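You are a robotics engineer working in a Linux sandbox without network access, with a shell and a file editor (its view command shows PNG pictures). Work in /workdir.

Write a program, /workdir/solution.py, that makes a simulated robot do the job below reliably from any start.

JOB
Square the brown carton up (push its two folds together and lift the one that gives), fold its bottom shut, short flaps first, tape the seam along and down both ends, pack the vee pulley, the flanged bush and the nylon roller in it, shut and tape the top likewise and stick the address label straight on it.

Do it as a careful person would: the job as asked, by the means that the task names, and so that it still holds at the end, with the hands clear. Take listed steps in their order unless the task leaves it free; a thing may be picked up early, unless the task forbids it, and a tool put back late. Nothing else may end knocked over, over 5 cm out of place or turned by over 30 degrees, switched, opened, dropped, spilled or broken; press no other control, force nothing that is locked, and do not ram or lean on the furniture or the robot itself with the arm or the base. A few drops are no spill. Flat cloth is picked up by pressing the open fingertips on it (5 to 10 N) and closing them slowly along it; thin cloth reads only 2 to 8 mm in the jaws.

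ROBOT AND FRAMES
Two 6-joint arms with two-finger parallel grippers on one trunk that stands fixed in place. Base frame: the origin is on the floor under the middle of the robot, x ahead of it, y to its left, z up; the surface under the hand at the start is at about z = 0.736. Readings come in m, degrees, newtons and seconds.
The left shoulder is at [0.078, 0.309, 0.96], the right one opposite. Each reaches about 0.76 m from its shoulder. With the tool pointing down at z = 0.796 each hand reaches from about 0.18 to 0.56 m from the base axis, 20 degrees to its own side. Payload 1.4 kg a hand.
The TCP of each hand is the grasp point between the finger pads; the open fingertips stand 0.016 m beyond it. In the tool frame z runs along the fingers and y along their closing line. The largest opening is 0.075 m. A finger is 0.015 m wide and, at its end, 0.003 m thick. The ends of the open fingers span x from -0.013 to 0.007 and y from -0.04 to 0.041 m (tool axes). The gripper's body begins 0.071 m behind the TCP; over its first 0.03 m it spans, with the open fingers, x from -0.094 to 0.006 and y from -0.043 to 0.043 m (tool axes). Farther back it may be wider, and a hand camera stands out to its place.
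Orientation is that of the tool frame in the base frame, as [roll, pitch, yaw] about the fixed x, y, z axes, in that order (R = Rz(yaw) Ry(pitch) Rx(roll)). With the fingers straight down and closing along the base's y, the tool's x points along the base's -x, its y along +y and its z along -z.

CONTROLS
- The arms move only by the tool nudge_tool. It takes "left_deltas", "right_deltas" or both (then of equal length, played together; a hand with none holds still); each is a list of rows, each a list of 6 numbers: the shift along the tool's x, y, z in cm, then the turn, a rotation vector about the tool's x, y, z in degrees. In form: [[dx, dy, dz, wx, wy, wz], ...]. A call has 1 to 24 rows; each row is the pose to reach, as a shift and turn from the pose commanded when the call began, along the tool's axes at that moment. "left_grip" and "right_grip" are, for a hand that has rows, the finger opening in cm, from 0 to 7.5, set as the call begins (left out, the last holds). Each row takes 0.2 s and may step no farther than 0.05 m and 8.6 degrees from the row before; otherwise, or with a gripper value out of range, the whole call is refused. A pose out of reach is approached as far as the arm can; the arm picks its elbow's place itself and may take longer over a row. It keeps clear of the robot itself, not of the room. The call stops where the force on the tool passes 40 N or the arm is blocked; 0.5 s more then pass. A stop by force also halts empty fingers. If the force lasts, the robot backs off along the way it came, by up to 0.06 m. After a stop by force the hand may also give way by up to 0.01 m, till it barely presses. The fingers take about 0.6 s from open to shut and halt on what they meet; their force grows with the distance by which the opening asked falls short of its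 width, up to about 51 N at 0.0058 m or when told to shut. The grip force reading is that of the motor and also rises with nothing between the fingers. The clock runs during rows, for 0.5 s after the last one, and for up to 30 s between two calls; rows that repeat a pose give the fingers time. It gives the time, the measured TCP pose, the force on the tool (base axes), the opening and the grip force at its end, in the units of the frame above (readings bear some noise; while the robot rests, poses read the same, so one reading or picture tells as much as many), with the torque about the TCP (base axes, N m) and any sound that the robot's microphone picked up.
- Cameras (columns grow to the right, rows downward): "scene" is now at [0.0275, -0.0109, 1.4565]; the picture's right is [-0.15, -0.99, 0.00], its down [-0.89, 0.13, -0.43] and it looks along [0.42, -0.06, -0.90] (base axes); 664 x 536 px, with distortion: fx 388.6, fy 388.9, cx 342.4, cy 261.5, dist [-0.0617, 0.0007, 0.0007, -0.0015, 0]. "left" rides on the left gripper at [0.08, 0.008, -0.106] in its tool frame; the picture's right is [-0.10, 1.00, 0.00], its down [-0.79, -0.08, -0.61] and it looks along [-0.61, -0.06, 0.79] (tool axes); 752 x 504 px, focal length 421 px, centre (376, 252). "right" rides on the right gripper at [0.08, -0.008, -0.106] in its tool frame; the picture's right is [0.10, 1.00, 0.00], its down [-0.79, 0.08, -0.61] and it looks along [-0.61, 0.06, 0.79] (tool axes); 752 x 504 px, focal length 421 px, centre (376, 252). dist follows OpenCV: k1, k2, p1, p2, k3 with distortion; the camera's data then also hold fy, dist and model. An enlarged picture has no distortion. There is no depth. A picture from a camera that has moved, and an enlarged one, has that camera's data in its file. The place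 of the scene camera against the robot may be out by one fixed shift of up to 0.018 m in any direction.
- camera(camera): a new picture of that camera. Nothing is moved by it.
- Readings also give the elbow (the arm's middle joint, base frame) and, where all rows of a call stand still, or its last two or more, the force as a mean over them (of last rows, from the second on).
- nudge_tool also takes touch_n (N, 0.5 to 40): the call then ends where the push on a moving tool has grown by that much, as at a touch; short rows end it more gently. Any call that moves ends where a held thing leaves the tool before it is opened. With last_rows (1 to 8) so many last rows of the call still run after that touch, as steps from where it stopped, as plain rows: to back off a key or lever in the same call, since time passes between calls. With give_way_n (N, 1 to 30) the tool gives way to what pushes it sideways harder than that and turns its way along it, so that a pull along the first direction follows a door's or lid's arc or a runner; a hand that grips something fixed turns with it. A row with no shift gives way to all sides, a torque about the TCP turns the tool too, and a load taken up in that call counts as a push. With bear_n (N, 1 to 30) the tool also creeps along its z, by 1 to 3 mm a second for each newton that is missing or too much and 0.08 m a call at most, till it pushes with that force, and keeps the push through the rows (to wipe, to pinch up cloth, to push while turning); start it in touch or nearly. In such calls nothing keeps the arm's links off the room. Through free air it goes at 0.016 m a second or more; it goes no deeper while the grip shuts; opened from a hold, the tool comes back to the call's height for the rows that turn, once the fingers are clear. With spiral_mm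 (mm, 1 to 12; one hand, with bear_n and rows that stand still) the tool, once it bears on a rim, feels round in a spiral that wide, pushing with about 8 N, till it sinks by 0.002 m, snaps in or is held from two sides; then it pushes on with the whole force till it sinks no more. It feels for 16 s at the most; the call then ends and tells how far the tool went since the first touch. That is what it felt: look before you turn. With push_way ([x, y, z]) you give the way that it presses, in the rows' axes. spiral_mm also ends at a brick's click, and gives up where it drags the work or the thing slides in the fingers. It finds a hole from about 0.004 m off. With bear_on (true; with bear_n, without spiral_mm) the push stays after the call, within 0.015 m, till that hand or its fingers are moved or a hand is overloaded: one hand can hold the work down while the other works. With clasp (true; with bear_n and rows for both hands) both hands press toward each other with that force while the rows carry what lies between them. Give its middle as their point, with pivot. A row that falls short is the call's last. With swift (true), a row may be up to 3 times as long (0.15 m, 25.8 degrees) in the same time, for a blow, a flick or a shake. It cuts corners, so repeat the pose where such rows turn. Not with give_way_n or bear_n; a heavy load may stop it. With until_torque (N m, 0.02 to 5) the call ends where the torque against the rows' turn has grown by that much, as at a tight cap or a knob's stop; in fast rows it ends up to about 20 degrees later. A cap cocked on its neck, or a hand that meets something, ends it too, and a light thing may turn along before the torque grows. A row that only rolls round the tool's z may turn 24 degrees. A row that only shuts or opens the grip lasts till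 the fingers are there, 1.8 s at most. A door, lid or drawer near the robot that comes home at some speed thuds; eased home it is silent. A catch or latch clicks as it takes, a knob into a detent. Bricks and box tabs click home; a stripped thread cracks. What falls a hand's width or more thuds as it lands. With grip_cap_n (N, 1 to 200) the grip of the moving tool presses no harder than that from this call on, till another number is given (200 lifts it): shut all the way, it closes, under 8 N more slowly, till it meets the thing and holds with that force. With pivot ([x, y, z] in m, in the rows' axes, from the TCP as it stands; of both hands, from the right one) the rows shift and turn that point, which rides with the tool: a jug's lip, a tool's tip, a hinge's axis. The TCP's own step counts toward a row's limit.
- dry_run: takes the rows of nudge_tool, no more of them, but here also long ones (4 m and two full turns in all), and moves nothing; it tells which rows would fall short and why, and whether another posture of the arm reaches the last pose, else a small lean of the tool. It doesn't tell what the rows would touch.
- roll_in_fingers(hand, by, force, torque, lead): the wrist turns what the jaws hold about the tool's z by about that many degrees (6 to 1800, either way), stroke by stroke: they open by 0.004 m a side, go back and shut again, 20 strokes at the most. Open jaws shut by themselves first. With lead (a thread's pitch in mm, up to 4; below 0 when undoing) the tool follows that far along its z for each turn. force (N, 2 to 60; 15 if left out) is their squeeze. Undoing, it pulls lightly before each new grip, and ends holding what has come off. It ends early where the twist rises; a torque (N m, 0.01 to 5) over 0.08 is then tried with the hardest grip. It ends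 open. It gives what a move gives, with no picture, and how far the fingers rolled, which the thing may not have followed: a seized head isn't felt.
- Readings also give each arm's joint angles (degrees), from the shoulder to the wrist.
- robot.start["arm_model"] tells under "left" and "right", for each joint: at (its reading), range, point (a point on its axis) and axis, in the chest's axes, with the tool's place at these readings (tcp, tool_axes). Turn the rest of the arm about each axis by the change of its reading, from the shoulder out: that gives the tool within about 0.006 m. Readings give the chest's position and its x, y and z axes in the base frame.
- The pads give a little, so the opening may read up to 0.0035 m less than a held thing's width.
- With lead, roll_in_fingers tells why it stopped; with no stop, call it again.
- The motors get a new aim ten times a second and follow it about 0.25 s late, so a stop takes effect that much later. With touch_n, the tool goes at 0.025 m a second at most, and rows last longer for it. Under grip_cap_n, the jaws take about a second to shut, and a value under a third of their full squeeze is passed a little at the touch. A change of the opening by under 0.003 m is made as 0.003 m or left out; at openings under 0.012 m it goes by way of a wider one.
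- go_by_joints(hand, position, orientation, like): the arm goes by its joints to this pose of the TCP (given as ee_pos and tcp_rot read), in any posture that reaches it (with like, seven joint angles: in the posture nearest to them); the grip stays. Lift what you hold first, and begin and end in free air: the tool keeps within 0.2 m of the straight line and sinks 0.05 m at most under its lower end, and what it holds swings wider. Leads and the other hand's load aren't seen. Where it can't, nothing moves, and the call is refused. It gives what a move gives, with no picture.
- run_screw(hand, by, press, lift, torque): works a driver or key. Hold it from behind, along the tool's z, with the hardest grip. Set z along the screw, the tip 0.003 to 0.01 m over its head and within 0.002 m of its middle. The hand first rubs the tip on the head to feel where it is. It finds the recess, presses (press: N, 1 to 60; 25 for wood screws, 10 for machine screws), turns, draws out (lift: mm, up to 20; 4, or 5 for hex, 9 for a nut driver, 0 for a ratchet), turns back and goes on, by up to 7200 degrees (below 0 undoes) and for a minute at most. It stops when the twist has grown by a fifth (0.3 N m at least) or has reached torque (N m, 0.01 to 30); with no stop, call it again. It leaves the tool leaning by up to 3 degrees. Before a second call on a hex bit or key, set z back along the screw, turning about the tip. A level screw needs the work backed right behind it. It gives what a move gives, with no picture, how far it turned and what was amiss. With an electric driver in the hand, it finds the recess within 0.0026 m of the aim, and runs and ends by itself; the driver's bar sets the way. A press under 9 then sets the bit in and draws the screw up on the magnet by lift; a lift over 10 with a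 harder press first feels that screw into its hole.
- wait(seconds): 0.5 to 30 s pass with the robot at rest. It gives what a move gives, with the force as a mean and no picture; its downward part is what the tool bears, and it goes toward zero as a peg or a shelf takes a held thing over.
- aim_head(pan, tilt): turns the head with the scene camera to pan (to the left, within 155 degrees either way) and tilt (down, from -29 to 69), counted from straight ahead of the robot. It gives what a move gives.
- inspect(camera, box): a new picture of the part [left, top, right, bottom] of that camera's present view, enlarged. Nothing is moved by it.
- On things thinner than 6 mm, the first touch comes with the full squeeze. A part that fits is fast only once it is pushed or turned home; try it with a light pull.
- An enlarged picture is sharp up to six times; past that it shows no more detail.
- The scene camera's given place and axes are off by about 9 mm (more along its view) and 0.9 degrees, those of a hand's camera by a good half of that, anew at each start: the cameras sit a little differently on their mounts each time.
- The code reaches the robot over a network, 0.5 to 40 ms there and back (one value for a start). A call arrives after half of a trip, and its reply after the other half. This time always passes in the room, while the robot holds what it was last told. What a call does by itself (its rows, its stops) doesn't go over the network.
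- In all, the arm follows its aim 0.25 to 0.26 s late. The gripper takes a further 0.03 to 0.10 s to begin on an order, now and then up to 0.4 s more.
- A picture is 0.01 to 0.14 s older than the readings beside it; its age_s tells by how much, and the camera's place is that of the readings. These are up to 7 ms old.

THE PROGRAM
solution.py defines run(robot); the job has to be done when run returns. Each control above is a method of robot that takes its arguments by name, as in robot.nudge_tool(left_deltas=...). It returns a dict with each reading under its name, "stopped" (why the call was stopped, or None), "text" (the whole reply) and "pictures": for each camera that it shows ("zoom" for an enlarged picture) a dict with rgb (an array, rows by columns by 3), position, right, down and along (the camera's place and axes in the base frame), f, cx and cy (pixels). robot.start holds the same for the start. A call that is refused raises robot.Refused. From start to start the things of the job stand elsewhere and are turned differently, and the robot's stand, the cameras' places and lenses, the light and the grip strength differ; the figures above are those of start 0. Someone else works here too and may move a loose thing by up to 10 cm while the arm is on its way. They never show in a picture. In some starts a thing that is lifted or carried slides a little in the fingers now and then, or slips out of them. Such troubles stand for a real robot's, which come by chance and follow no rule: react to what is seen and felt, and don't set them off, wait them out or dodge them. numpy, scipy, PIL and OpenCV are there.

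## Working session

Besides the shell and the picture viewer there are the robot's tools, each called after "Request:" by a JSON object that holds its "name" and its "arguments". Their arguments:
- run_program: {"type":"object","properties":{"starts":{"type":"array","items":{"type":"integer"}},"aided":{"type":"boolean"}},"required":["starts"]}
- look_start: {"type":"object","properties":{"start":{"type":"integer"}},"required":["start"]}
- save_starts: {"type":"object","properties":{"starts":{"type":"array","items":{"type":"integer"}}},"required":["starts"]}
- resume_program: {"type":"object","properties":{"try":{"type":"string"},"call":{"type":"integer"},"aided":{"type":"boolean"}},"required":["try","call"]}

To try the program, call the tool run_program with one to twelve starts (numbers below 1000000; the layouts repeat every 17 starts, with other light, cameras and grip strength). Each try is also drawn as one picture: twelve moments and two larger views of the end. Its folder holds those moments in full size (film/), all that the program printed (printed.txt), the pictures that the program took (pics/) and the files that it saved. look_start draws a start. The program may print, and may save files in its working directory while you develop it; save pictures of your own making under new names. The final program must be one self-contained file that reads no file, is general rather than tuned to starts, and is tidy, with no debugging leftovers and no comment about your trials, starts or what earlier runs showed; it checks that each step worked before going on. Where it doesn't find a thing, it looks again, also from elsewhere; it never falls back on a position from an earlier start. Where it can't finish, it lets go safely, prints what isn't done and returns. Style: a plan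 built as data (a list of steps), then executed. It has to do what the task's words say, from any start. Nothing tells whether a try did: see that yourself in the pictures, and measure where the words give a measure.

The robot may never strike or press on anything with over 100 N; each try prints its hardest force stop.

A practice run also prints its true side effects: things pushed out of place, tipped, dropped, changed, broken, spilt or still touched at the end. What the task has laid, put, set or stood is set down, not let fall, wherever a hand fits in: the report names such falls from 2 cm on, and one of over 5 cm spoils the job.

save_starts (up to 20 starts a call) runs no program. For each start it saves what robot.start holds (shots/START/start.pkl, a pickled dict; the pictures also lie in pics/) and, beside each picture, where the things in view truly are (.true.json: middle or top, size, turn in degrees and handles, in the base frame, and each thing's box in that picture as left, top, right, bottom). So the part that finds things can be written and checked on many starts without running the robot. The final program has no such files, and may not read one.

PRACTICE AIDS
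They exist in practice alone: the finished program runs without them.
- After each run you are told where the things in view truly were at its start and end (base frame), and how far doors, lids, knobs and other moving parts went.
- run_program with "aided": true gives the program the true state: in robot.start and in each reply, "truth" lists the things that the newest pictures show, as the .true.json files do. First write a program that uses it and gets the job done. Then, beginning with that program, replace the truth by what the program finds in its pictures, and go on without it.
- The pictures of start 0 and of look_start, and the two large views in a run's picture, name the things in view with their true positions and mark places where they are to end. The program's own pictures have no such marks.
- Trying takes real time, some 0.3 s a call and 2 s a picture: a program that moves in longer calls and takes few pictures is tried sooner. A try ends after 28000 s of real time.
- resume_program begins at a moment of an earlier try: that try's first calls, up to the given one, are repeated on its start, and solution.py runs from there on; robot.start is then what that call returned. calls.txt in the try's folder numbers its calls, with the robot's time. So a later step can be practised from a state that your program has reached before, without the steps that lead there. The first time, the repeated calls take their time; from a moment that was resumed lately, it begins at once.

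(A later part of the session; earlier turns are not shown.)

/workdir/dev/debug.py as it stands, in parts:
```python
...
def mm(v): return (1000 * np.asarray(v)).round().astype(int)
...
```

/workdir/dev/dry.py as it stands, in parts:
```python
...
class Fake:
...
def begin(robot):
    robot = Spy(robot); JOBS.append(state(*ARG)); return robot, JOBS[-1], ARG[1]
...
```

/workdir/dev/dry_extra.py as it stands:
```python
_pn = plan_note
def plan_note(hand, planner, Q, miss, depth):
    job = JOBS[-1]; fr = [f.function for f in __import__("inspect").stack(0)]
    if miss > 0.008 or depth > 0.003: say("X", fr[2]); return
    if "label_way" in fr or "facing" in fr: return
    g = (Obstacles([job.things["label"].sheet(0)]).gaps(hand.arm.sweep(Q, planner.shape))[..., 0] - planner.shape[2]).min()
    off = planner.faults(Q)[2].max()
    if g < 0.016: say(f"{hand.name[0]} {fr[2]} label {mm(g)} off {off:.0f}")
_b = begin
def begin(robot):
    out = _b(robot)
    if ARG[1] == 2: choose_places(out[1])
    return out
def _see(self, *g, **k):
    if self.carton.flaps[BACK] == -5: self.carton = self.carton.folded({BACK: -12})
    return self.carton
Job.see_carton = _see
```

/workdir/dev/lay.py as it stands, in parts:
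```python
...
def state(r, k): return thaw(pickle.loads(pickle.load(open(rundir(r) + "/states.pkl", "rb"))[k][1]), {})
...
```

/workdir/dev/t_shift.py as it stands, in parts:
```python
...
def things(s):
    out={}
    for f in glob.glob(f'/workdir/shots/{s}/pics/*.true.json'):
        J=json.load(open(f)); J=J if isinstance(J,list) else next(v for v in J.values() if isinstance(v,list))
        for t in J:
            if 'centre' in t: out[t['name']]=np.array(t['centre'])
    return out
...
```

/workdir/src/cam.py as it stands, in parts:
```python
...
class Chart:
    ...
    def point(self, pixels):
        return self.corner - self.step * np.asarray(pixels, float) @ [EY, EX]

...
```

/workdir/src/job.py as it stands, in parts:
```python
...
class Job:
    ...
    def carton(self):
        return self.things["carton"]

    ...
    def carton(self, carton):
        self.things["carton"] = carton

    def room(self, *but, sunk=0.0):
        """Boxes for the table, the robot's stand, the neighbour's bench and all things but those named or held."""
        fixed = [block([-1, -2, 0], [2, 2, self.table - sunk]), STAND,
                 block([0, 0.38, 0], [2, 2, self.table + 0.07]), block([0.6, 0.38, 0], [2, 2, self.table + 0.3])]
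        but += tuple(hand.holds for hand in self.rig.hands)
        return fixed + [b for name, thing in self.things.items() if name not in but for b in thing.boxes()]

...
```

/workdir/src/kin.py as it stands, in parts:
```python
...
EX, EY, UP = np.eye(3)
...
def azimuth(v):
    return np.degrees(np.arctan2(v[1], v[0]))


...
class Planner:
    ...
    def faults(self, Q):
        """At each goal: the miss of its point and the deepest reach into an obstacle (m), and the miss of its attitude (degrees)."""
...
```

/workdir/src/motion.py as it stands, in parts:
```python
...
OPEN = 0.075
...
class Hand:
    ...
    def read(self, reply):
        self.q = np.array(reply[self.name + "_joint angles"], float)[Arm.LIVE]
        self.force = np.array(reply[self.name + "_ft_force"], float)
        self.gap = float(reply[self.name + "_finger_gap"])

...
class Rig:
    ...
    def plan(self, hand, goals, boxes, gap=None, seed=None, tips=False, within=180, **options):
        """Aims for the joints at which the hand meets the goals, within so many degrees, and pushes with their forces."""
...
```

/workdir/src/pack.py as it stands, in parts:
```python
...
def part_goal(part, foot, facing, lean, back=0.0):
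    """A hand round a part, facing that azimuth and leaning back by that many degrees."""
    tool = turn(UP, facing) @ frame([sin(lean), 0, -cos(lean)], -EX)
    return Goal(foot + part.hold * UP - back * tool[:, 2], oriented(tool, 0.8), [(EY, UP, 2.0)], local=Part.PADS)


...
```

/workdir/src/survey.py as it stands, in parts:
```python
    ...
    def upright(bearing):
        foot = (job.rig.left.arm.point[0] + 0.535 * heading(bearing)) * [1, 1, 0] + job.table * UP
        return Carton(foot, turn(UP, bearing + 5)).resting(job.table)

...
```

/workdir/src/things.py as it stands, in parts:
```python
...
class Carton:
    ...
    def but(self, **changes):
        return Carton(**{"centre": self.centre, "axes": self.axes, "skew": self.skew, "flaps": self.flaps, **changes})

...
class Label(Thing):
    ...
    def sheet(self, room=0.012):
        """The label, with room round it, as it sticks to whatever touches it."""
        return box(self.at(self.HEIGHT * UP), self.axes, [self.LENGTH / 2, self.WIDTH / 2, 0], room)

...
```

```bash
cd /workdir && cat dev/t_spots.py dev/lay.py dev/spots.sh && grep -n "" runs/125_start3009/say.txt | sed -n 1,80p | cut -c1-220
```

```text
"""t_spots.py SEEDS RUN_START... : make_room and packing on the kinematic stand-in, parts landing some mm off, one part moved"""
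import sys; ARGS=sys.argv[1:]; sys.argv=sys.argv[:1]
exec(open("/workdir/dev/dry.py").read())
plan_note=lambda *a: None
_aside=put_aside
def put_aside(job,name):
    N[0]+=1; _aside(job,name); p=job.things[name]; job.things[name]=p.placed(p.foot+[*RNG.normal(0,0.004,2),0])
def shove(job):
    name=list(PARTS)[RNG.integers(3)]; p=job.things[name]
    if name not in job.things: return
    others=Obstacles([b for k,t in job.things.items() if k!=name for b in (t.boxes() if k!='label' else [t.feeder()])])
    for _ in range(50):
        f=p.foot+RNG.uniform(0.03,0.1)*heading(RNG.uniform(0,360))
        if job.inset(f)>0.03 and others.gaps((f+0.012*UP)[None]).min()>p.radius+0.005: job.things[name]=p.placed(f); return f"{name.split()[1]}{f[:2].round(2)}"
carton_ready=lambda job,*a: job.carton
for r in ARGS[1:]:
    out=[]
    for seed in eval(ARGS[0]):
        ARG=r,2; RNG=np.random.default_rng([seed,int(r.split('_')[1])]); N=[0]; t=time.time(); _,job,_=begin(Fake()); fails=[]; moved=''
        d=np.r_[RNG.normal(0,0.006,2),RNG.uniform(0.73,0.752)-job.table]; job.table+=d[2]; job.edge=(job.edge+d[:2]).astype(np.float32)
        for k,th in job.things.items(): job.things[k]=th.but(centre=th.centre+d) if k=='carton' else th.placed(th.foot+d)
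        job.gun_home=job.things['gun']; choose_places(job)
        for index in (2,15,16,17):
            if index==15: job.carton=job.upright.but(flaps=np.array([0.,0,0,-60])); job.carton=state(r,15).carton.but(centre=job.upright.centre*[1,1,0]+(job.table+0.05)*UP)
            if seed%3==1 and index==2 or seed%3==2 and index==15: moved=shove(job)
            for k in range(4):
                try: PLAN[index][1](job,*PLAN[index][2:]); break
                except Failed as e: fails.append(f"{index}:{str(e)[4:]}"); job.back_off()
            else: fails=[f"LOST {moved} "+fails[-1]]; break
        out.append(f"{N[0]}a/{time.time()-t:.0f}s"+(' '+str(fails) if fails else ''))
    print(r,' | '.join(out),flush=True)
import sys, json, glob, pickle
sys.path.insert(0, "/workdir/dev")
import build
exec(compile(build.source(), "src", "exec"))
def layout(s):
    T = {}
    for f in sorted(glob.glob(f"/workdir/shots/{s}/**/*.true.json", recursive=True)):
        d = json.load(open(f)); d = d if isinstance(d, list) else d.get("things", d)
        T.update({t["name"]: t for t in d})
    return T
import os
from PIL import Image
os.path.exists("/workdir/my/a.png") and os.remove("/workdir/my/a.png")
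def rundir(r):
    n, _, s = str(r).partition("_")
    return sorted(glob.glob(f"/workdir/runs/{int(n):03d}_start{s or '*'}"))[0]
def state(r, k): return thaw(pickle.loads(pickle.load(open(rundir(r) + "/states.pkl", "rb"))[k][1]), {})
def logof(r): return pickle.load(open(rundir(r) + "/log.pkl", "rb"))
def pic(r, n):
    f = glob.glob(rundir(r) + f"/p{n:04d}_*.png")[0]
    d = json.load(open(f[:-3] + "json")); d["rgb"] = np.array(Image.open(f).convert("RGB")); return d
def save(im, name="a"): Image.fromarray(im).save(f"/workdir/my/{name}.png")
class Replay:
    """Serves one saved picture and the readings before it."""
    Refused = Exception
    def __init__(self, r, n):
        self.r = [x for k, _, _, x in logof(r) if k == n - 1][0]; self.start = self.r; self.p = pic(r, n); self.t = [x for k, _, _, x in logof(r) if k == n][0]
    def wait(self, **k): return self.r
    def camera(self, camera, **k): return {**self.t, "pictures": {camera: self.p, "zoom": self.p}}
    inspect = camera
def replay(job, r, n):
    global DRY, LOUD
    DRY = LOUD = True; job.robot = job.rig.robot = job.eyes.robot = Spy(Replay(r, n), n - 2); return job
#!/bin/bash
cd /workdir; A=($(cat dev/all2.txt)); export OMP_NUM_THREADS=1 OPENBLAS_NUM_THREADS=1
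python3 dev/t_spots.py "$1" ${A[@]:0:9} > /tmp/s1.txt 2>&1 & python3 dev/t_spots.py "$1" ${A[@]:9} > /tmp/s2.txt 2>&1; wait; cat /tmp/s1.txt /tmp/s2.txt | cut -c1-420
1:2 == 0 learn where cameras and fingers are t=0
2:9 see leaflet a=1.00 s=0.74 [ 0.567 -0.199  0.74 ] -1
3:77 calib ties 18 med 0.08 tips [ 0.2  0.4 -0.3  0.1 -0.1 -0.  -0.4  0.3] max 2.0 table err -4
4:77 == 1 find the things t=116
5:79 see leaflet a=1.00 s=0.75 [ 0.574 -0.18   0.745] -1
6:83 see carton a=0.98 s=0.98 [ 0.351 -0.24   0.751] az=-105 nz=90 th=2 [0 0 0 0] err [10  3 -4] 0.8 th 0 fl [0 0 0 0]
7:85 see gun a=1.00 s=0.92 [ 0.407 -0.55   0.745] -0 err [20  3] -0.2
8:87 see label a=0.98 s=0.99 [0.461 0.155 0.745] 6 err [7 7] 0.6
9:89 see gun a=0.89 s=0.94 [ 0.406 -0.55   0.745] -0 err [19  3] -0.1
10:91 see label a=0.96 s=1.00 [0.46  0.154 0.745] 6 err [6 6] 0.6
11:93 see vee pulley a=0.99 s=0.74 [0.325 0.024 0.745] 0 err [7 4] 0.0
12:95 see flanged bush a=0.79 s=0.00 [0.4   0.048 0.745] 0 err [8 5] 0.0
13:97 see nylon roller a=0.99 s=0.71 [0.292 0.135 0.745] 0 err [6 3] 0.0
14:97 places [ 0.42  -0.21   0.751] [ 0.404 -0.11   0.868] az=-45 nz=0 th=90 [0 0 0 0]
15:97 == 2 make room for the carton t=134
16:99 see nylon roller a=0.99 s=0.70 [0.291 0.135 0.745] 0 err [5 3] 0.0
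17:99 aside nylon roller left 30 [0.34  0.28  0.745]
18:102 see nylon roller a=0.98 s=0.34 [0.291 0.134 0.745] 0 err [5 2] 0.0
19:105 gap 0.0429
20:109 nylon roller [0.336, 0.274, 0.765] tilt 0 [-497   12  143]
21:110 nylon roller [0.336, 0.274, 0.765] tilt 0 [-497   12  143]
22:115 see nylon roller a=0.98 s=0.59 [0.34  0.278 0.745] 0 err [4 4] 0.0
23:117 see vee pulley a=0.99 s=0.74 [0.324 0.024 0.745] 0 err [6 4] 0.0
24:117 aside vee pulley left 30 [0.44  0.28  0.745]
25:121 see vee pulley a=0.93 s=0.46 [0.325 0.023 0.745] 0 err [7 3] 0.0
26:124 gap 0.0
27:124 at failure [ 0.341 -0.243  0.755] az=-105 nz=90 th=2 [0 0 0 0] gaps 0 75 lag [-4 -1  1] [ 1 -3 -1]
28:125 FAILED the fingers missed the vee pulley <- make_room put_aside pick
29:134 see nylon roller a=0.98 s=0.59 [0.34  0.278 0.745] 0 err [4 4] 0.0
30:136 see vee pulley a=0.99 s=0.73 [0.269 0.095 0.745] 0 err [5 2] 0.0
31:136 aside vee pulley left 30 [0.44  0.28  0.745]
32:140 see vee pulley a=0.84 s=0.39 [0.268 0.095 0.745] 0 err [4 2] 0.0
33:143 gap 0.0531
34:147 vee pulley [0.434, 0.273, 0.764] tilt 3 [-522   10   48]
35:148 vee pulley [0.435, 0.273, 0.763] tilt 0 [-522    9   47]
36:153 see vee pulley a=0.97 s=0.67 [0.437 0.278 0.745] 0 err [2 5] 0.0
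37:155 see flanged bush a=0.82 s=0.00 [0.4   0.047 0.745] 0 err [8 4] 0.0
38:155 aside flanged bush left 30 [0.32  0.18  0.745]
39:159 see flanged bush a=0.89 s=0.00 [0.4   0.048 0.745] 0 err [8 5] 0.0
40:162 gap 0.0314
41:166 flanged bush [0.317, 0.177, 0.764] tilt 0 [-398   10  135]
42:167 flanged bush [0.317, 0.177, 0.764] tilt 0 [-398   10  135]
43:172 see flanged bush a=0.83 s=0.00 [0.321 0.181 0.745] 0 err [4 4] -0.0
44:172 == 3 push the carton's folds together and lift one t=236
```

```bash
cd /workdir && cat src/motion.py | sed -n 1,330p
```

```text
# ---------------------------------------------------------------- moving

OPEN = 0.075
STAND = block([-0.2, -0.43, 0], [0.173, 0.43, 0.91])


class Failed(Exception):
    """A step did not work out."""


def legs(ways, first, last=None):
    """A part of each hand's way."""
    return {hand: way[first:last] for hand, way in ways.items()}


def first_that_works(attempt, choices, trouble):
    for choice in choices:
        try:
            return attempt(*choice)
        except Failed:
            continue
    raise Failed(trouble)


class Hand:
    """One arm's readings and what it was last told.

    `stated` is the arm as the robot believes it to be, `arm` as the cameras show it to be.
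    """

    def __init__(self, name, start):
        self.name = name
        self.side = 1 if name == "left" else -1
        self.arm = self.stated = Arm(start["arm_model"][name], np.array(start["chest position"]))
        self.read(start)
        self.aim, self.lead, self.opening = self.q, np.zeros(6), self.gap
        self.carry()

    def carry(self, name=None, load=(), weight=0.0, at=TCP):
        """Note what the hand holds: balls that cover it and where its weight acts, in the tool's axes."""
        self.holds, self.load, self.burden, self.lay_down = name, list(load), (weight * UP, at), None

    def read(self, reply):
        self.q = np.array(reply[self.name + "_joint angles"], float)[Arm.LIVE]
        self.force = np.array(reply[self.name + "_ft_force"], float)
        self.gap = float(reply[self.name + "_finger_gap"])

    def within(self, q):
        return np.clip(q, *(self.arm.range + [2.5, -2.5]).T)

    def rows(self, track):
        """Rows for nudge_tool that take the aim along the track; each joint is led on by what its friction holds it back."""
        start = last = self.stated.fk(self.aim + self.lead)
        rows = []
        for q in track:
            wanted = np.clip(self.lead + q - self.aim, -Arm.FRICTION, Arm.FRICTION)
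            for share in (1, 0.5, 0.25, 0):
                lead = self.lead + share * (wanted - self.lead)
                pose = self.stated.fk(q + lead)
                if np.all(np.array(apart(last, pose)) < [0.049, 8.4]):
                    break
            self.aim, self.lead, last = q, lead, pose
            rows.append(np.r_[100 * start[1].T @ (pose[0] - start[0]), np.degrees(rotvec(start[1].T @ pose[1]))].tolist())
        return rows

    def place(self, local=TIP):
        p, R = self.arm.fk(self.q)
        return p + R @ local

    def lags(self, limits=(0.035, 9)):
        return np.any(np.array(apart(self.arm.fk(self.pushing(self.q, *self.burden)), self.arm.fk(self.aim))) > limits)

    def pushing(self, q, force, local=TIP):
        """The aim at which the soft joints stand at q while the tool's point pushes with that force."""
        p, R, points, axes, _ = self.arm.chain(q)
        return q + np.degrees(cross(axes, p + R @ local - points) @ force / Arm.STIFFNESS)

    def balls(self, q=None, room=0.015):
        shape = self.arm.shape(self.opening, self.load)
        centres = self.arm.cover(self.arm.chain(self.q if q is None else q), shape)
        return [ball(c, r + room) for c, r in zip(centres, shape[2])]


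class Rig:
    """Both arms, moved by joint angles."""

    def __init__(self, robot):
        self.robot = robot
        self.left, self.right = self.hands = Hand("left", robot.start), Hand("right", robot.start)
        self.heard = ""

    def other(self, hand):
        return self.right if hand is self.left else self.left

    def note(self, reply):
        self.left.read(reply)
        self.right.read(reply)
        self.heard = str(reply.get("heard") or self.heard)
        return reply

    def wait(self, seconds):
        self.note(self.robot.wait(seconds=seconds))

    def play(self, tracks, grips=None, **options):
        """Send equally long lists of joint angles, one entry a row."""
        for first in range(0, len(next(iter(tracks.values()))), 24):
            args, told = dict(options), {hand: (hand.aim, hand.lead, hand.opening) for hand in tracks}
            for hand, track in tracks.items():
                args[hand.name + "_deltas"] = hand.rows(track[first:first + 24])
                if grips and hand in grips and first == 0:
                    hand.opening = grips[hand]
                    args[hand.name + "_grip"] = 100 * grips[hand]
            try:
                reply = self.note(self.robot.nudge_tool(**args))
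            except self.robot.Refused:
                for hand in tracks:
                    hand.aim, hand.lead, hand.opening = told[hand]
                raise
            short = [h for h in tracks if any(key.startswith(h.name + " hand out of reach") for key in reply)]
            for hand in self.hands if reply["stopped"] else short:
                self.settle(hand)
            slid = re.search(r"row (\d+).*left the tool", reply["stopped"] or "")
            if slid and not any(hand.holds for hand in tracks):
                return self.follow(legs(tracks, first + int(slid.group(1)) - 1), step=0.015)
            if slid:
                raise Failed("a thing has slipped out of the fingers")
            if reply["stopped"] or any(np.abs(args[hand.name + "_deltas"]).max() > 0.01 for hand in short):
                raise Failed("an arm was stopped" if reply["stopped"] else "an arm fell short")

    def settle(self, hand):
        """Make the arm's present pose its aim."""
        hand.aim, hand.lead = hand.within(hand.q), np.zeros(6)
        p, R = hand.stated.fk(hand.aim)
        try:
            self.note(self.robot.go_by_joints(hand=hand.name, position=p.tolist(), like=np.insert(hand.aim, 2, 0).tolist(),
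                                              orientation=Rot.from_matrix(R).as_euler("xyz", degrees=True).tolist()))
        except self.robot.Refused:
            pass

    def tracks(self, ways, step, swing):
        """Cut lists of joint angles into rows of at most so many metres and degrees; the hands keep in step."""
        legs = max(len(way) for way in ways.values())
        ways = {h: [h.aim] + [h.within(way[min(i, len(way) - 1)]) for i in range(legs)] for h, way in ways.items()}
        tracks = {h: [] for h in ways}
        for i in range(legs):
            n, excess = 1, 1.0
            while True:
                n = int(np.ceil(n * excess))
                part = {h: np.linspace(way[i], way[i + 1], n + 1) for h, way in ways.items()}
                poses = [[h.arm.fk(q) for q in qs] for h, qs in part.items()]
                excess = max(max(d / step, a / swing) for ps in poses for d, a in map(apart, ps, ps[1:]))
                if excess <= 1:
                    break
            for h in ways:
                tracks[h] += list(part[h][1:])
        return tracks

    def follow(self, ways, step=0.03, swing=7.0, grips=None, rest=0, **options):
        """Go through lists of joint angles, then stand still for `rest` rows."""
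        self.play({h: track + track[-1:] * rest for h, track in self.tracks(ways, step, swing).items()}, grips, **options)

    def grip(self, hand, gap, **options):
        self.play({hand: [hand.aim]}, {hand: gap}, **options)

    def plan(self, hand, goals, boxes, gap=None, seed=None, tips=False, within=180, **options):
        """Aims for the joints at which the hand meets the goals, within so many degrees, and pushes with their forces."""
        planner = Planner(hand.arm, hand.arm.shape(hand.opening if gap is None else gap, hand.load, tips), goals, boxes, **options)
        Q = planner.solve(seed)[0]
        miss, depth, askew = planner.faults(Q)
        plan_note(hand, planner, Q, miss.max(), depth.max())  #D
        if miss.max() > 0.008 or depth.max() > 0.003 or np.any(askew > within):
            raise Failed(f"the {hand.name} hand has no room or no reach")
        return np.array([hand.pushing(q, goal.force, goal.local) + hand.pushing(q, *hand.burden) - q for q, goal in zip(Q, goals)])

    def shifted(self, hand, *shifts):
        """Joint angles that take the hand from where it is by these shifts, keeping its attitude as far as it can."""
        p, R = hand.arm.fk(hand.q)
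        goals = [Goal(p + shift, oriented(R, 0.5), local=TCP, weight=1.0) for shift in shifts]
        return [hand.pushing(q, *hand.burden) for q in Planner(hand.arm, hand.arm.shape(0), goals, [STAND]).solve(hand.q)[0]]

    def routes(self, targets, boxes, gaps):
        """Ways for the hands to go one after the other, in the order given."""
        at, ways = {h: h.q for h in (self.left, self.right)}, {}
        for hand, q in targets.items():
            other = self.other(hand)
            shape = hand.arm.shape(gaps.get(hand, hand.opening), hand.load)
            routers = (Router(hand.arm, shape, boxes + other.balls(at[other], 0.01), hand.q, q, margin) for margin in (0.03, 0.012))
            ways[hand] = next(filter(None, map(Router.solve, routers)), None)
            if ways[hand] is None:
                return None
            at[hand] = q
        return ways

    def travel(self, targets, boxes, grips=None):
        """Take the hands through free air to the given joint angles; fingers shut on setting off and open on arriving."""
        closing = {h: gap for h, gap in (grips or {}).items() if gap < h.opening}
        opening = {h: gap for h, gap in (grips or {}).items() if gap > h.opening}
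        ways = self.routes(targets, boxes, closing)
        if ways is None and len(targets) > 1:
            ways = self.routes(dict(reversed(targets.items())), boxes, closing)
        if ways is None:
            raise Failed("no free way for the arm")
        turns = [ways]
        if len(ways) > 1 and min(self.between(*qs) for qs in zip(*map(self.tracks(ways, 0.03, 8).get, (self.left, self.right)))) < 0.04:
            turns = [{hand: way} for hand, way in ways.items()]
        for moving in turns:
            self.follow(moving, step=0.04, swing=7.0, grips=closing)
        if any(hand.lags() for hand in targets):
            self.wait(1)
        for hand in filter(Hand.lags, targets):
            self.settle(hand)
            raise Failed("an arm has not arrived")
        if opening:
            self.play({h: [h.aim] for h in opening}, opening)

    def between(self, left, right):
        """The room between the two arms at these postures."""
        centres, radii = (np.array(part) for part in list(zip(*self.right.balls(right, 0)))[::3])
        return (Obstacles(self.left.balls(left, 0)).gaps(centres).min(axis=1) - radii).min()
```

```bash
cd /workdir && cat dev/dry.py; ls runs | tail -30; cat runs/124_start3009/printed.txt
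```

```text
#!/usr/bin/env python3
"""dry.py RUN_START:STEP ... : kinematic stand-in from that step on"""
exec(open("/workdir/dev/lay.py").read())
DRY = True
os.makedirs("/tmp/dry", exist_ok=True); os.chdir("/tmp/dry")
D0 = pickle.load(open("/workdir/shots/6/start.pkl", "rb")); JOBS = []
class Fake:
    class Refused(Exception): pass
    start = {k: v for k, v in D0.items() if k != "truth"}; t = 0; close = 1
    def __getattr__(self, name):
        def call(**kw):
            job = JOBS[-1]; rig = job.rig; o = {k: v for k, v in self.start.items() if k in STD}; o.update(stopped=None, pictures={})
            if name == "nudge_tool": self.t += 0.5 + 0.2 * max(len(kw.get(h + "_deltas", [])) for h in ("left", "right"))
            if name == "wait": self.t += kw["seconds"]
            o["clock"] = self.t; rig.heard = "snap"; fr = [f.function for f in __import__("inspect").stack(0)]
            for h in rig.hands:
                if h.opening > 0: h.fake = h.opening
                elif h.name + "_grip" in kw:
                    near = min((np.linalg.norm(h.place() - t.foot), t.width) for t in [t for t in job.things.values() if isinstance(t, Part)] + [PARTS["vee pulley"]])
                    h.fake = 0.022 if "take_gun" in fr else near[1] if "pick" in fr else 0.002
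                o[h.name + "_joint angles"] = np.insert(h.aim, 2, 0); o[h.name + "_finger_gap"] = getattr(h, "fake", OPEN)
            d = rig.between(rig.left.aim, rig.right.aim)
            if d < 0.03: say("ARMS CLOSE", mm(d), fr[3:6])
            return o
        return call
def begin(robot):
    robot = Spy(robot); JOBS.append(state(*ARG)); return robot, JOBS[-1], ARG[1]
Job.see_carton = lambda self, *g, **k: self.carton
Job.see_gun = lambda self, *a, **k: self.things["gun"]
Job.see_label = lambda self, *a, **k: self.things["label"]
Hand.lags = lambda *a: False
Job.see_part = Job.spot_part = lambda self, name, *a, **k: self.things[name]
spot_flat_carton = lambda job: job.carton
Eyes.sight = lambda *a, **k: (None, None, None); hub_shown = lambda *a: 1; roller_drift = lambda *a: 0
check_label = check_label_held = taped = lambda *a: True
PLAN.pop()
st = gun_note = part_note = lambda *a, **k: None
if os.path.exists("/workdir/dev/dry_extra.py"): exec(open("/workdir/dev/dry_extra.py").read())
for a in [a for a in sys.argv[1:] if ":" in a]:
    ARG = a.split(":")[0], int(a.split(":")[1]); LOG.clear(); t = time.time(); f = Fake(); run(f)
    print(a, f"sim {f.t:.0f} cpu {time.time() - t:.0f}", " | ".join(l.split(" ", 1)[1] if "==" not in l else "#" + l.split()[2] for l in LOG if "gap 0" not in l and "touch" not in l and "seated" not in l))
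119_start43
120_start43
121_start43
122_start2002
122_start2004
122_start2008
122_start2012
122_start2013
122_start2014
122_start2015
122_start2016
122_start2017
122_start2018
122_start2019
122_start2020
123_start2016
123_start3000
123_start3001
123_start3002
123_start3003
123_start3004
123_start3005
123_start3006
123_start3007
123_start3008
123_start3009
123_start3010
124_start3007
124_start3009
125_start3009
Attempt 1 to pack the vee pulley did not work: the vee pulley is out of reach.
Attempt 2 to pack the vee pulley did not work: the vee pulley is out of reach.
Attempt 3 to pack the vee pulley did not work: the vee pulley is out of reach.
Attempt 4 to pack the vee pulley did not work: the vee pulley is out of reach.
Attempt 5 to pack the vee pulley did not work: the vee pulley is out of reach.
The carton is packed, taped and labelled.
```

```bash
cd /workdir && sed -i 's/check_label_held = taped = /check_label_held = tape_seen = /' dev/dry.py && grep -n "def tape_seen" -A22 src/tape.py | head -60; cat > dev/t_3009.py <<'E'
import sys; sys.argv=sys.argv[:1]
exec(open("/workdir/dev/dry.py").read())
ARG="125_3009",3
_,job,_=begin(Fake())
print({k:(getattr(t,'foot',None)) for k,t in job.things.items()}, job.table)
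ref=open('/workdir/dev/all2.txt').read().split()[0]
job.carton=state(ref,15).carton.but(centre=job.upright.centre*[1,1,0]+(job.table+0.05)*UP)
print(job.carton.centre, azimuth(job.carton.u), job.carton.flaps)
hand=job.rig.left; name="vee pulley"; foot=job.things[name].foot; lean=45
def plan_note(hand, planner, Q, miss, depth):
    m,d,a=planner.faults(Q); print('   ',mm(m),mm(d),a.round(1),end='')
for aside in sorted(range(-140,141,20)):
    print(aside,end='')
    stages, slack = ((min(lean, 25), 0.09), (lean, 0.045), (lean, 0)), [25, 6, 6]
    goals = [part_goal(job.things[name], foot, azimuth(foot - hand.arm.point[0]) + aside, *stage) for stage in stages]
    bare = job.room(*job.things, sunk=0.02) + [job.things["label"].sheet()]
    for f in (lambda: job.rig.plan(hand, goals, bare, gap=job.things[name].width, within=slack, margin=0.015), lambda: job.rig.plan(hand, goals, job.room(name, sunk=0.006), gap=OPEN, tips=True, within=slack, margin=0.006)):
        try: f(); print(' OK',end='')
        except Failed: print(' --',end='')
    print()
E
python3 dev/t_3009.py
```

```text
203:def tape_seen(job, line, hand=None):
204-    """At which points of that line the head or a hand, whose aim is less sure, sees tape."""
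205-    view, colours, _ = job.eyes.sight(job.carton.rim, 0.4, hand)
206-    tape_note(job, view, line, tape_at(job.carton, view, colours, line).astype(int))  #D
207-    return max((tape_at(job.carton, view, colours, line, aside) for aside in ((0, -0.016, 0.016) if hand else (0,))), key=np.sum)
208-
209-
210-def tape_seam(job):
211-    def from_close_by(hand, line, end, offset, over):
212-        job.show(hand, carton.centre + end * Carton.LONG / 2 * carton.u, carton.axes @ offset, over)
213-        seen = tape_seen(job, line, hand)
214-        job.park()
215-        return seen
216-
217-    run_gun(job)
218-    carton, (left, right) = job.see_carton(), job.rig.hands
219-    near, far = ([(end * (Carton.LONG / 2 + Carton.BOARD), -depth) for depth in (0.016, 0.031, 0.046)] for end in (-1, 1))
220-    near += [(along, 0) for along in np.linspace(-0.09, 0.09, 8)]
221-    taped = tape_seen(job, near)
222-    if globals().get("SHEEN"): taped[:] = False  #D
223-    if not taped.all():
224-        taped |= from_close_by(left, near, -1, [-0.16, 0, 0.24], 20)
225-    if not (taped.all() and from_close_by(right, far, 1, [0.1, -0.1, 0.1], 0).all()):
{'leaflet': array([ 0.574, -0.18 ,  0.745]), 'carton': None, 'gun': array([ 0.406, -0.55 ,  0.745]), 'label': array([0.46 , 0.154, 0.745]), 'vee pulley': array([0.437, 0.278, 0.745]), 'flanged bush': array([0.321, 0.181, 0.745]), 'nylon roller': array([0.34 , 0.278, 0.745])} 0.7451677394377454
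[ 0.404 -0.11   0.795] -44.369715316071535 [  0.      0.      0.    -63.703  90.     90.     90.     90.   ]
-140    [0 0 1] [-64 -28 -13] [30.6 35.2 36.5] --    [0 0 0] [-60 -28  -5] [30.6 35.2 35. ] --
-120    [0 0 1] [-50 -15 -12] [14.9 21.8 28.2] --    [0 0 1] [-50 -11  -4] [14.9 21.3 25.4] --
-100    [0 0 1] [-44 -14 -12] [ 0.  14.2 26.9] --    [0 0 1] [-44  -5  -3] [ 0.  11.2 23.1] --
-80    [0 0 1] [-62 -13 -12] [ 0.  14.1 26.9] --    [0 0 1] [-57  -5  -3] [ 0.  10.6 23.2] --
-60    [0 0 1] [-58 -13 -12] [ 0.  14.1 26.9] --    [0 0 1] [-49  -5  -3] [ 0.  10.6 23.2] --
-40    [0 0 0] [-58 -13 -13] [ 0.  14.1 15.1] --    [0 0 0] [-46  -5  -5] [ 0.1 10.6 11.3] --
-20    [0 0 0] [-63 -15 -24] [0.1 1.5 0. ] OK    [0 0 0] [-49 -11 -10] [0.1 0.1 0. ] OK
0    [0 0 0] [-63 -39 -23] [0.1 0.2 0. ] OK    [0 0 0] [-42 -29  -5] [0.1 0.1 3. ] OK
20    [0 0 0] [-49 -16 -17] [0.1 0.1 0. ] OK    [0 0 1] [-24  -7  -2] [0.1 0.1 6.7] --
40    [0 1 1] [-40 -10 -13] [ 0.  13.1  1.2] --    [0 2 2] [-15  -2  -1] [ 0.1 11.4 20.2] --
60    [0 1 0] [-37 -10 -14] [ 0.  16.8  5.1] --    [0 2 1] [-14   1  -1] [ 0.  19.7 16. ] --
80    [0 1 1] [-38 -13 -13] [ 0.  19.3 17.6] --    [0 1 2] [-18  -3  -1] [ 0.  18.9 16.5] --
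100    [0 1 1] [-43 -12 -10] [ 0.  20.4 34.4] --    [0 1 1] [-27  -4  -2] [ 0.  16.1 30.4] --
120    [0 0 1] [-47 -14 -11] [15.  25.3 35. ] --    [0 0 1] [-26  -5  -3] [15.  23.  31.4] --
140    [0 0 1] [-53 -15 -12] [30.7 35.8 41.4] --    [0 0 1] [-27 -11  -4] [30.7 35.3 38.8] --
```

```bash
cd /workdir && cat src/job.py | sed -n 1,260p; grep -n "class Part" -A75 src/things.py
```

```text
# ---------------------------------------------------------------- what the robot knows

LOOKOUTS = {"left": [(0.36, 0.08), (0.54, 0.08), (0.44, -0.12)], "right": [(0.36, -0.52), (0.5, -0.52), (0.44, -0.2)]}


def also_from_the_hands(see):
    """Where the head does not find a thing, let each parked hand look over its side of the table."""
    def look(job, *args, **options):
        def from_above(hand, spot):
            point = np.array([*spot, job.table])
            job.show(hand, point, 0.45 * UP - 0.14 * heading(azimuth(point - hand.arm.point[0])), over=18)
            try:
                return see(job, *args, hand=hand, **options)
            finally:
                job.park(hand)

        try:
            if globals().get("BLIND") and all(map(job.parked, job.rig.hands)): raise Failed("blind")  #D
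            return see(job, *args, **options)
        except Failed as trouble:
            return first_that_works(from_above, [(h, spot) for h in job.rig.hands if job.parked(h) for spot in LOOKOUTS[h.name]], trouble)

    return look


class Job:
    """The robot, and the things on the table as they were last seen.

    `flat` and `upright` are the carton as it is to lie for squaring and to stand for all that follows.
    """

    PARKED = {"left": np.array([-25.0, -10, 100, 60, 90, 0]), "right": np.array([-50.0, -10, 100, 60, 90, 0])}

    def __init__(self, robot):
        self.robot, self.rig = robot, Rig(robot)
        self.eyes = Eyes(self.rig)
        self.table, self.edge, self.drawings, self.things = 0.74, None, [], {}
        self.flat = self.upright = self.gun_home = None
        self.retrying = False

    @property
    def carton(self):
        return self.things["carton"]

    @carton.setter
    def carton(self, carton):
        self.things["carton"] = carton

    def room(self, *but, sunk=0.0):
        """Boxes for the table, the robot's stand, the neighbour's bench and all things but those named or held."""
        fixed = [block([-1, -2, 0], [2, 2, self.table - sunk]), STAND,
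                 block([0, 0.38, 0], [2, 2, self.table + 0.07]), block([0.6, 0.38, 0], [2, 2, self.table + 0.3])]
        but += tuple(hand.holds for hand in self.rig.hands)
        return fixed + [b for name, thing in self.things.items() if name not in but for b in thing.boxes()]

    def inset(self, point):
        """How far a point lies inside the table's edge."""
        return cv2.pointPolygonTest(self.edge, (float(point[0]), float(point[1])), True)

    def parked(self, hand):
        return np.abs(hand.q - self.PARKED[hand.name]).max() < 5

    def park(self, *hands):
        away = {hand: self.PARKED[hand.name] for hand in hands or self.rig.hands if not self.parked(hand)}
        if away:
            self.rig.travel(away, self.room())
            self.rig.wait(0.5)
        for hand in away:
            if not hand.holds and hand.lags((0.01, 4)):
                self.rig.settle(hand)

    def approach(self, ways, gap=None):
        """Bring the hands through free air to where their ways begin."""
        self.rig.travel({hand: way[0] for hand, way in ways.items()}, self.room(), None if gap is None else dict.fromkeys(ways, gap))

    def show(self, hand, point, offset, over=0):
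        """Bring a hand's camera to about that offset from a point, which is to lie so many degrees over the picture's middle."""
        place, axes = self.eyes.mounts[hand]
        goal = Goal(point + offset, [(axes @ [0, -sin(over), cos(over)], -unit(offset), 1.0)], local=place)
        self.approach({hand: self.rig.plan(hand, [goal], self.room(), margin=0.03)})

    def back_off(self):
        """Ease off, let go of whatever is not being carried, put down what is, and clear the table."""
        rig = self.rig
        free = [hand for hand in rig.hands if not hand.holds or hand.gap < 0.01]
        for hand in free:
            hand.carry()
        low = [hand for hand in rig.hands if hand.place()[2] < self.table + 0.27]
        if low:
            rig.follow({hand: rig.shifted(hand, 0 * UP) for hand in low}, step=0.015)
            rig.play({hand: [hand.aim] for hand in low}, {hand: min(OPEN, hand.gap + 0.02) for hand in free})
            out = {hand: -0.05 * hand.arm.fk(hand.q)[1][:, 2] * (hand in free) for hand in low}
            rig.follow({hand: rig.shifted(hand, out[hand] + 0.01 * UP, out[hand] + 0.08 * UP) for hand in low}, step=0.015)
        self.park(*free)
        for hand in rig.hands:
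            if hand.holds:
                hand.lay_down()
        self.park()
        for hand in rig.hands:
            rig.settle(hand)

    def let_go(self, hands, gap=OPEN, rise=0.06):
        self.rig.play({hand: [hand.aim] for hand in hands}, dict.fromkeys(hands, gap))
        self.rig.follow({hand: self.rig.shifted(hand, 0.02 * UP, rise * UP) for hand in hands}, step=0.02)

    def accept(self, name, fit, thing, least=0.6):
        """Take a thing's new place if the picture bears it out."""
        agreement, shown = fit.agreement(thing)
        fit_note(self, name, fit, thing, agreement, shown)  #D
        if agreement < least or shown < 0.25:
            raise Failed(f"the {name} is not to be seen")
        self.things[name] = thing
        return thing

    @also_from_the_hands
    def see_carton(self, *guesses, skew=True, flaps=(), judge=None, hand=None):
        """Find the carton, with its skew and the angles of its bent long flaps and of those named.

        Between several guesses the outline decides, or else the judge. A flap that leans outward is taken to go on doing so.
        """
        guesses = guesses or [self.carton]
        flaps = list(flaps) + [side for side in (FRONT, BACK) if 0 != guesses[0].flaps[side] < 70]
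        view, colours, arms = self.eyes.sight(guesses[0].centre, 0.62, hand)

        def evidence(cast):
            looks = Colours(view.rgb, self.eyes.wood[hand], cast)
            drawn = grown(view.outline(self.drawings), 5) & looks.brown
            return Fit(view, solid(looks.brown) & ~drawn, (looks.wood | ~arms & (looks.warmth < 0.06)) & ~drawn & (looks.light > -0.8))

        def near(guess):
            def changed(x):
                moved = guess.moved(x[:3]).but(skew=max(Carton.FLAT, guess.skew + x[3]))
                return moved.folded(dict(zip(flaps, guess.flaps[flaps] + x[4:]))).resting(self.table)
            return fit.best(changed, [0.015, 0.015, 5, 8 * (skew and guess.flaps[::2].max() < 90)] + [10] * len(flaps))

        def around(guess):
            found, shifts = near(guess), np.linspace(-0.1, 0.1, 7)
            if fit.agreement(found)[0] > 0.88:
                return found
            strewn = [guess.moved([x, y, yaw]) for x in shifts for y in shifts for yaw in range(-30, 31, 15)]
            return max([found, *map(near, sorted(strewn, key=fit.score)[-3:])], key=fit.score)

        fit, *others = map(evidence, (0.02, 0, 0.04, 0.06))
        best = max(map(around, guesses), key=(lambda carton: judge(carton, view, colours)) if judge else fit.score)
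        fit = max(fit, *others, key=lambda other: np.dot(other.agreement(best), [1, 0.2]))
        found = self.accept("carton", fit, around(best), 0.6 if judge else 0.7)
        self.carton = found.folded({side: min(found.flaps[side], -4) for side in flaps if guesses[0].flaps[side] < 0})
        return self.carton

    @also_from_the_hands
    def see_gun(self, hand=None):
        """Find the gun by its red hub and handle."""
        middle = self.things["gun"].foot if "gun" in self.things else None
        view, colours, arms = self.eyes.sight(middle, 0.55, hand)
        chart = Chart(self.table + 0.045, 0.002, y=(0.25, -0.85))
        reds = [oblong(rim) for rim in chart.patches(grown(view.sample(chart.points, colours.red.astype(np.uint8)), 1))[:2]]
        if len(reds) < 2:
            raise Failed("the gun is not to be seen")
        hub, handle = (red[0] for red in sorted(reds, key=lambda red: red[2] / (red[3] + 1e-6)))
        axes = turn(UP, azimuth(hub - handle) - 12.5)
        guess = Gun((hub - axes @ Gun.ROLL) * [1, 1, 0] + self.table * UP, axes)
        fit = Fit(view, colours.red, colours.wood | ~arms)
        return self.accept("gun", fit, fit.best(guess.moved, [0.008, 0.008, 4]))

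    @also_from_the_hands
    def see_label(self, hand=None):
        """Find the label as a white sheet with the dark feeder round its far end."""
        middle = self.things["label"].at(Label.HEIGHT * UP) if "label" in self.things else None
        view, colours, arms = self.eyes.sight(middle, 0.35, hand)
        shown = ~arms & ~grown(view.outline(self.things["leaflet"].hulls()), 6)
        chart = Chart(self.table + Label.HEIGHT, 0.004, (0.8, 0.3), (0.3, -0.7))
        white, dark = (view.sample(chart.points, (mask & shown).astype(np.float32)) for mask in (colours.white, colours.light < -0.4))
        middle = chart.point(cv2.minMaxLoc(blur(white, 5) * blur(dark, 11))[3]) - Label.HEIGHT * UP
        fit = Fit(view, solid(colours.white & shown), shown)
        found = [fit.best(Label(middle, turn(UP, yaw)).moved, [0.01, 0.01, 10]) for yaw in (-40, 0, 40)]
        return self.accept("label", fit, max(found, key=fit.score), 0.7)

    @also_from_the_hands
    def see_part(self, name, hand=None):
        """Look for a part where it was, and then all over the table."""
        known = [(self.things[name].foot, 0.14)] if name in self.things else []
        areas = known + [(np.array([0.47, y, self.table]), 0.28) for y in (0.05, -0.45)]
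        return first_that_works(self.spot_part, [(name, *area, hand) for area in areas], f"the {name} is not to be seen")

    def spot_part(self, name, near, reach, hand):
        """Find a part within reach of a point. The head also finds one that lies on its side."""
        view, colours, arms = self.eyes.sight(near, 2.3 * reach, hand)
        shapes = [PARTS[name]] if hand else [PARTS[name], Toppled(PARTS[name])]
        part, score = max((shape.spotted(view, colours, near, reach) for shape in shapes), key=lambda guess: guess[1])
        rival = PARTS[name].rival(view, colours, part.foot, 0.01)
        fit_note(self, name, None, part, score, rival); isinstance(part, Toppled) and say("toppled")  #D
        unlikely = self.inset(part.foot) < -0.01 or hand and view.sample(part.foot[None, None], arms.astype(np.uint8)).any()
        if score < max(rival - 0.1, 0.4 if reach < 0.05 else 0.7 if unlikely else 0.5):
            raise Failed(f"the {name} is not where it was")
        self.things[name] = part
        return part
130:class Part(Thing):
131-    """One of the things to pack: a stack of (radius, top), the radius of its bore and its colour.
132-
133-    It is gripped `hold` above its foot by a hand that leans back by `lean`, as its place in the carton asks.
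134-    """
135-
136-    PADS, SLACK = np.array([-0.003, 0, 0.006]), 0.005
137-
138-    def __init__(self, stack, bore, colour, hold, lean):
139-        super().__init__(np.zeros(3))
140-        self.stack, self.colour, self.hold, self.lean = stack, colour, hold, lean
141-        self.radius, self.height = stack[0][0], stack[-1][1]
142-        body = next((radius, top) for radius, top in stack if top > hold)
143-        self.width, self.circles = 2 * body[0], [body, (bore, self.height)]
144-
145-    def hulls(self):
146-        return [self.at(drum(0, radius, top)) for radius, top in self.stack]
147-
148-    def boxes(self):
149-        return [box(self.at(self.height / 2 * UP), self.axes, [0.3 * self.radius, 0.3 * self.radius, 0], 0.7 * self.radius)]
150-
151-    def spotted(self, view, colours, near, reach):
152-        """The likeliest place of the part within reach of a point that is level with its foot, and how likely it is, up to 1."""
153-        chart = Chart(near[2], 0.001, *(near[:2, None] + [reach + 0.03, -reach - 0.03]))
154-        circles = [roundness(view.sample(chart.points + top * UP, colours.light), radius / chart.step) for radius, top in self.circles]
155-        coloured = blur(view.sample(chart.points + self.height * UP, getattr(colours, self.colour).astype(np.float32)), 10)
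156-        _, score, _, at = cv2.minMaxLoc((np.mean(circles, axis=0) + np.min(circles, axis=0)) / 2 * np.minimum(3 * coloured, 1))
157-        return self.placed(chart.point(at)), score
158-
159-    def rival(self, view, colours, near, reach):
160-        """How likely it is that one of the other parts stands there."""
161-        return max(other.spotted(view, colours, near, reach)[1] for other in PARTS.values() if other is not self)
162-
163-
164-class Toppled(Part):
165-    """A part that lies on its side. It is gripped at its middle, whichever way it lies."""
166-
167-    SLACK = 0.02
168-
169-    def __init__(self, part):
170-        super().__init__([(part.radius, 2 * part.radius)], 0, part.colour, part.radius, part.lean)
171-        self.standing, self.width = part, 0.037
172-
173-    def spotted(self, view, colours, near, reach):
174-        """The patch of the part's colour and size that has the most wood round it. It scores less than a part that plainly stands."""
175-        chart = Chart(near[2], 0.001, *(near[:2, None] + [reach + 0.06, -reach - 0.06]))
176-        masks = getattr(colours, self.colour) & (colours.light > -0.9), (np.abs(colours.warmth) < 0.12) & (colours.light > -0.9)
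177-        coloured, wood = (view.sample(chart.points + self.hold * UP, mask.astype(np.uint8)) for mask in masks)
178-        found = [(self.placed(near), 0)]
179-        for middle, _, length, width in map(oblong, chart.patches(grown(grown(solid(coloured), -6), 6))):
180-            if 0.025 < width and length < 0.09 and np.abs(middle - near).max() < reach:
181-                if self.standing.rival(view, colours, middle, 0.02) < 0.5:
182-                    ring = np.abs(np.linalg.norm(chart.points - middle, axis=2) - length / 2 - 0.015) < 0.005
183-                    found.append((self.placed(middle), 0.36 + 0.24 * wood[ring].mean() ** 2))
184-        return max(found, key=lambda guess: guess[1])
185-
186-
187-PARTS = {
188-    "vee pulley": Part([(0.027, 0.018), (0.013, 0.028)], 0.0055, "grey", 0.014, 45),
189-    "flanged bush": Part([(0.023, 0.005), (0.016, 0.03)], 0.011, "brown", 0.021, 12),
190-    "nylon roller": Part([(0.022, 0.032)], 0.007, "grey", 0.021, 8),
191-}
192-
193-
194-class Gun(Thing):
195-    """The tape gun as it lies on its side; x runs to its nose."""
196-
197-    GRIP = np.array([-0.05, -0.018, 0.023])
198-    ROLL = np.array([0.033, 0.010, 0.029])
199-    ROLLER = np.array([0.141, -0.050, 0.029])
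200-    MASS = np.array([0.021, -0.005, 0.027])
201-    WEIGHT, ROLLER_RADIUS, HANDLE = 4.3, 0.012, 0.022
202-    BALLS = [(point, 0.032) for point in ROLL + 0.026 * RING[::4]] + [((x, -0.018, 0.029), 0.019) for x in (-0.08, -0.11, -0.14)]
203-    BALLS += [(ROLLER, 0.03), ((ROLL + 2 * ROLLER) / 3, 0.03)]
204-
205-    def hulls(self):
```

```bash
cd /workdir && python3 dev/build.py UNTIL=16
```

```text
(no output)
```

Request:
{"name": "run_program", "arguments": {"starts": [3009]}}

```text
start 3009: the program ran to its end; ended at 1112 s after 643 calls; force stops 0; side effects: none; picture: runs/126_start3009/film.png
truly, at the start (base frame, m): vee pulley middle [0.318, 0.02, 0.763], turned -1.0 degrees; brown carton inside top [0.32, -0.159, 0.827], turned -105.0 degrees; flanged bush middle [0.392, 0.043, 0.764], turned -118.0 degrees; nylon roller middle [0.286, 0.132, 0.765], turned 162.0 degrees; address label middle [0.454, 0.148, 0.824], turned -85.0 degrees; top nut middle [0.36, 0.481, 0.756], turned 87.0 degrees; brown carton back wall middle [0.321, -0.315, 0.76], turned to 178.0 degrees (shut 90.0, open 0.0); die spring middle [0.463, 0.437, 0.774], turned -93.0 degrees; brown carton back bottom flap middle [0.238, -0.292, 0.76], turned to 0.0 degrees (shut 90.0, open 0.0); brown carton left wall middle [0.369, -0.142, 0.757], turned to 2.0 degrees (shut 90.0, open 0.0); brown carton front bottom flap middle [0.278, -0.148, 0.751], turned to 0.0 degrees (shut 90.0, open 0.0); brown carton left bottom flap middle [0.289, -0.12, 0.757], turned to 0.0 degrees (shut 90.0, open 0.0); brown carton back top flap middle [0.404, -0.338, 0.76], turned to 0.0 degrees (shut 90.0, open 0.0); brown carton front top flap middle [0.444, -0.194, 0.751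], turned to 0.0 degrees (shut 90.0, open 0.0); brown carton left top flap middle [0.448, -0.164, 0.757], turned to 0.0 degrees (shut 90.0, open 0.0); strip guide middle [0.343, 0.637, 0.754], turned -87.0 degrees
truly, at the end (base frame, m): brown carton middle [0.347, -0.166, 0.799], turned 133.0 degrees; vee pulley middle [0.561, 0.271, 0.763], turned 146.0 degrees; brown carton inside top [0.404, -0.114, 0.757], turned 133.0 degrees; flanged bush middle [0.355, 0.276, 0.764], turned -110.0 degrees; nylon roller middle [0.457, 0.273, 0.765], turned -166.0 degrees; address label middle [0.454, 0.148, 0.824], turned -85.0 degrees; red tape gun middle [0.399, -0.558, 0.778], turned 37.0 degrees; backing plate middle [0.459, 0.557, 0.759], turned -96.0 degrees; headed punch middle [0.556, 0.497, 0.786], turned -93.0 degrees; headed punch middle [0.559, 0.547, 0.786], turned -93.0 degrees; punch block middle [0.557, 0.522, 0.763], turned -93.0 degrees; label feeder middle [0.487, 0.151, 0.786], turned -85.0 degrees; brown carton front top flap middle [0.347, -0.166, 0.885], turned to -0.1 degrees (shut 90.0, open 0.0); die shoe middle [0.453, 0.747, 0.773], turned -93.0 degrees
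truly, parts that move: brown carton back wall turns from 90 (shut) to 0 (open) degrees: 178 at the start, 45 to 178 on the way, 91.7 at the end; brown carton back bottom flap turns from 90 (shut) to 0 (open) degrees: 0 at the start, -18.6 to 90.6 on the way, 90.4 at the end; brown carton left wall turns from 90 (shut) to 0 (open) degrees: 2 at the start, 2 to 135 on the way, 88.3 at the end; brown carton front bottom flap turns from 90 (shut) to 0 (open) degrees: 0 at the start, -0.4 to 90.5 on the way, 90.4 at the end; brown carton left bottom flap turns from 90 (shut) to 0 (open) degrees: 0 at the start, -6.9 to 157.7 on the way, 92.3 at the end; brown carton back top flap turns from 90 (shut) to 0 (open) degrees: 0 at the start, -1.2 to 9.3 on the way, 0.4 at the end; brown carton front top flap turns from 90 (shut) to 0 (open) degrees: 0 at the start, -8.8 to 1.6 on the way, -0.1 at the end; brown carton left top flap turns from 90 (shut) to 0 (open) degrees: 0 at the start, -1 to 4.3 on the way, -0.1 at the end
Attempt 1 to make room for the carton did not work: a thing has slipped out of the fingers.
Attempt 1 to pack the vee pulley did not work: the vee pulley is out of reach.
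Attempt 2 to pack the vee pulley did not work: the vee pulley is out of reach.
Attempt 3 to pack the vee pulley did not work: the vee pulley is out of reach.
Attempt 4 to pack the vee pulley did not work: the vee pulley is out of reach.
Attempt 5 to pack the vee pulley did not work: the vee pulley is out of reach.
Attempt 6 to pack the vee pulley did not work: the vee pulley is out of reach.
Attempt 7 to pack the vee pulley did not work: the vee pulley is out of reach.
Attempt 8 to pack the vee pulley did not work: the vee pulley is out of reach.
Could not pack the vee pulley: the vee pulley is out of reach.
```

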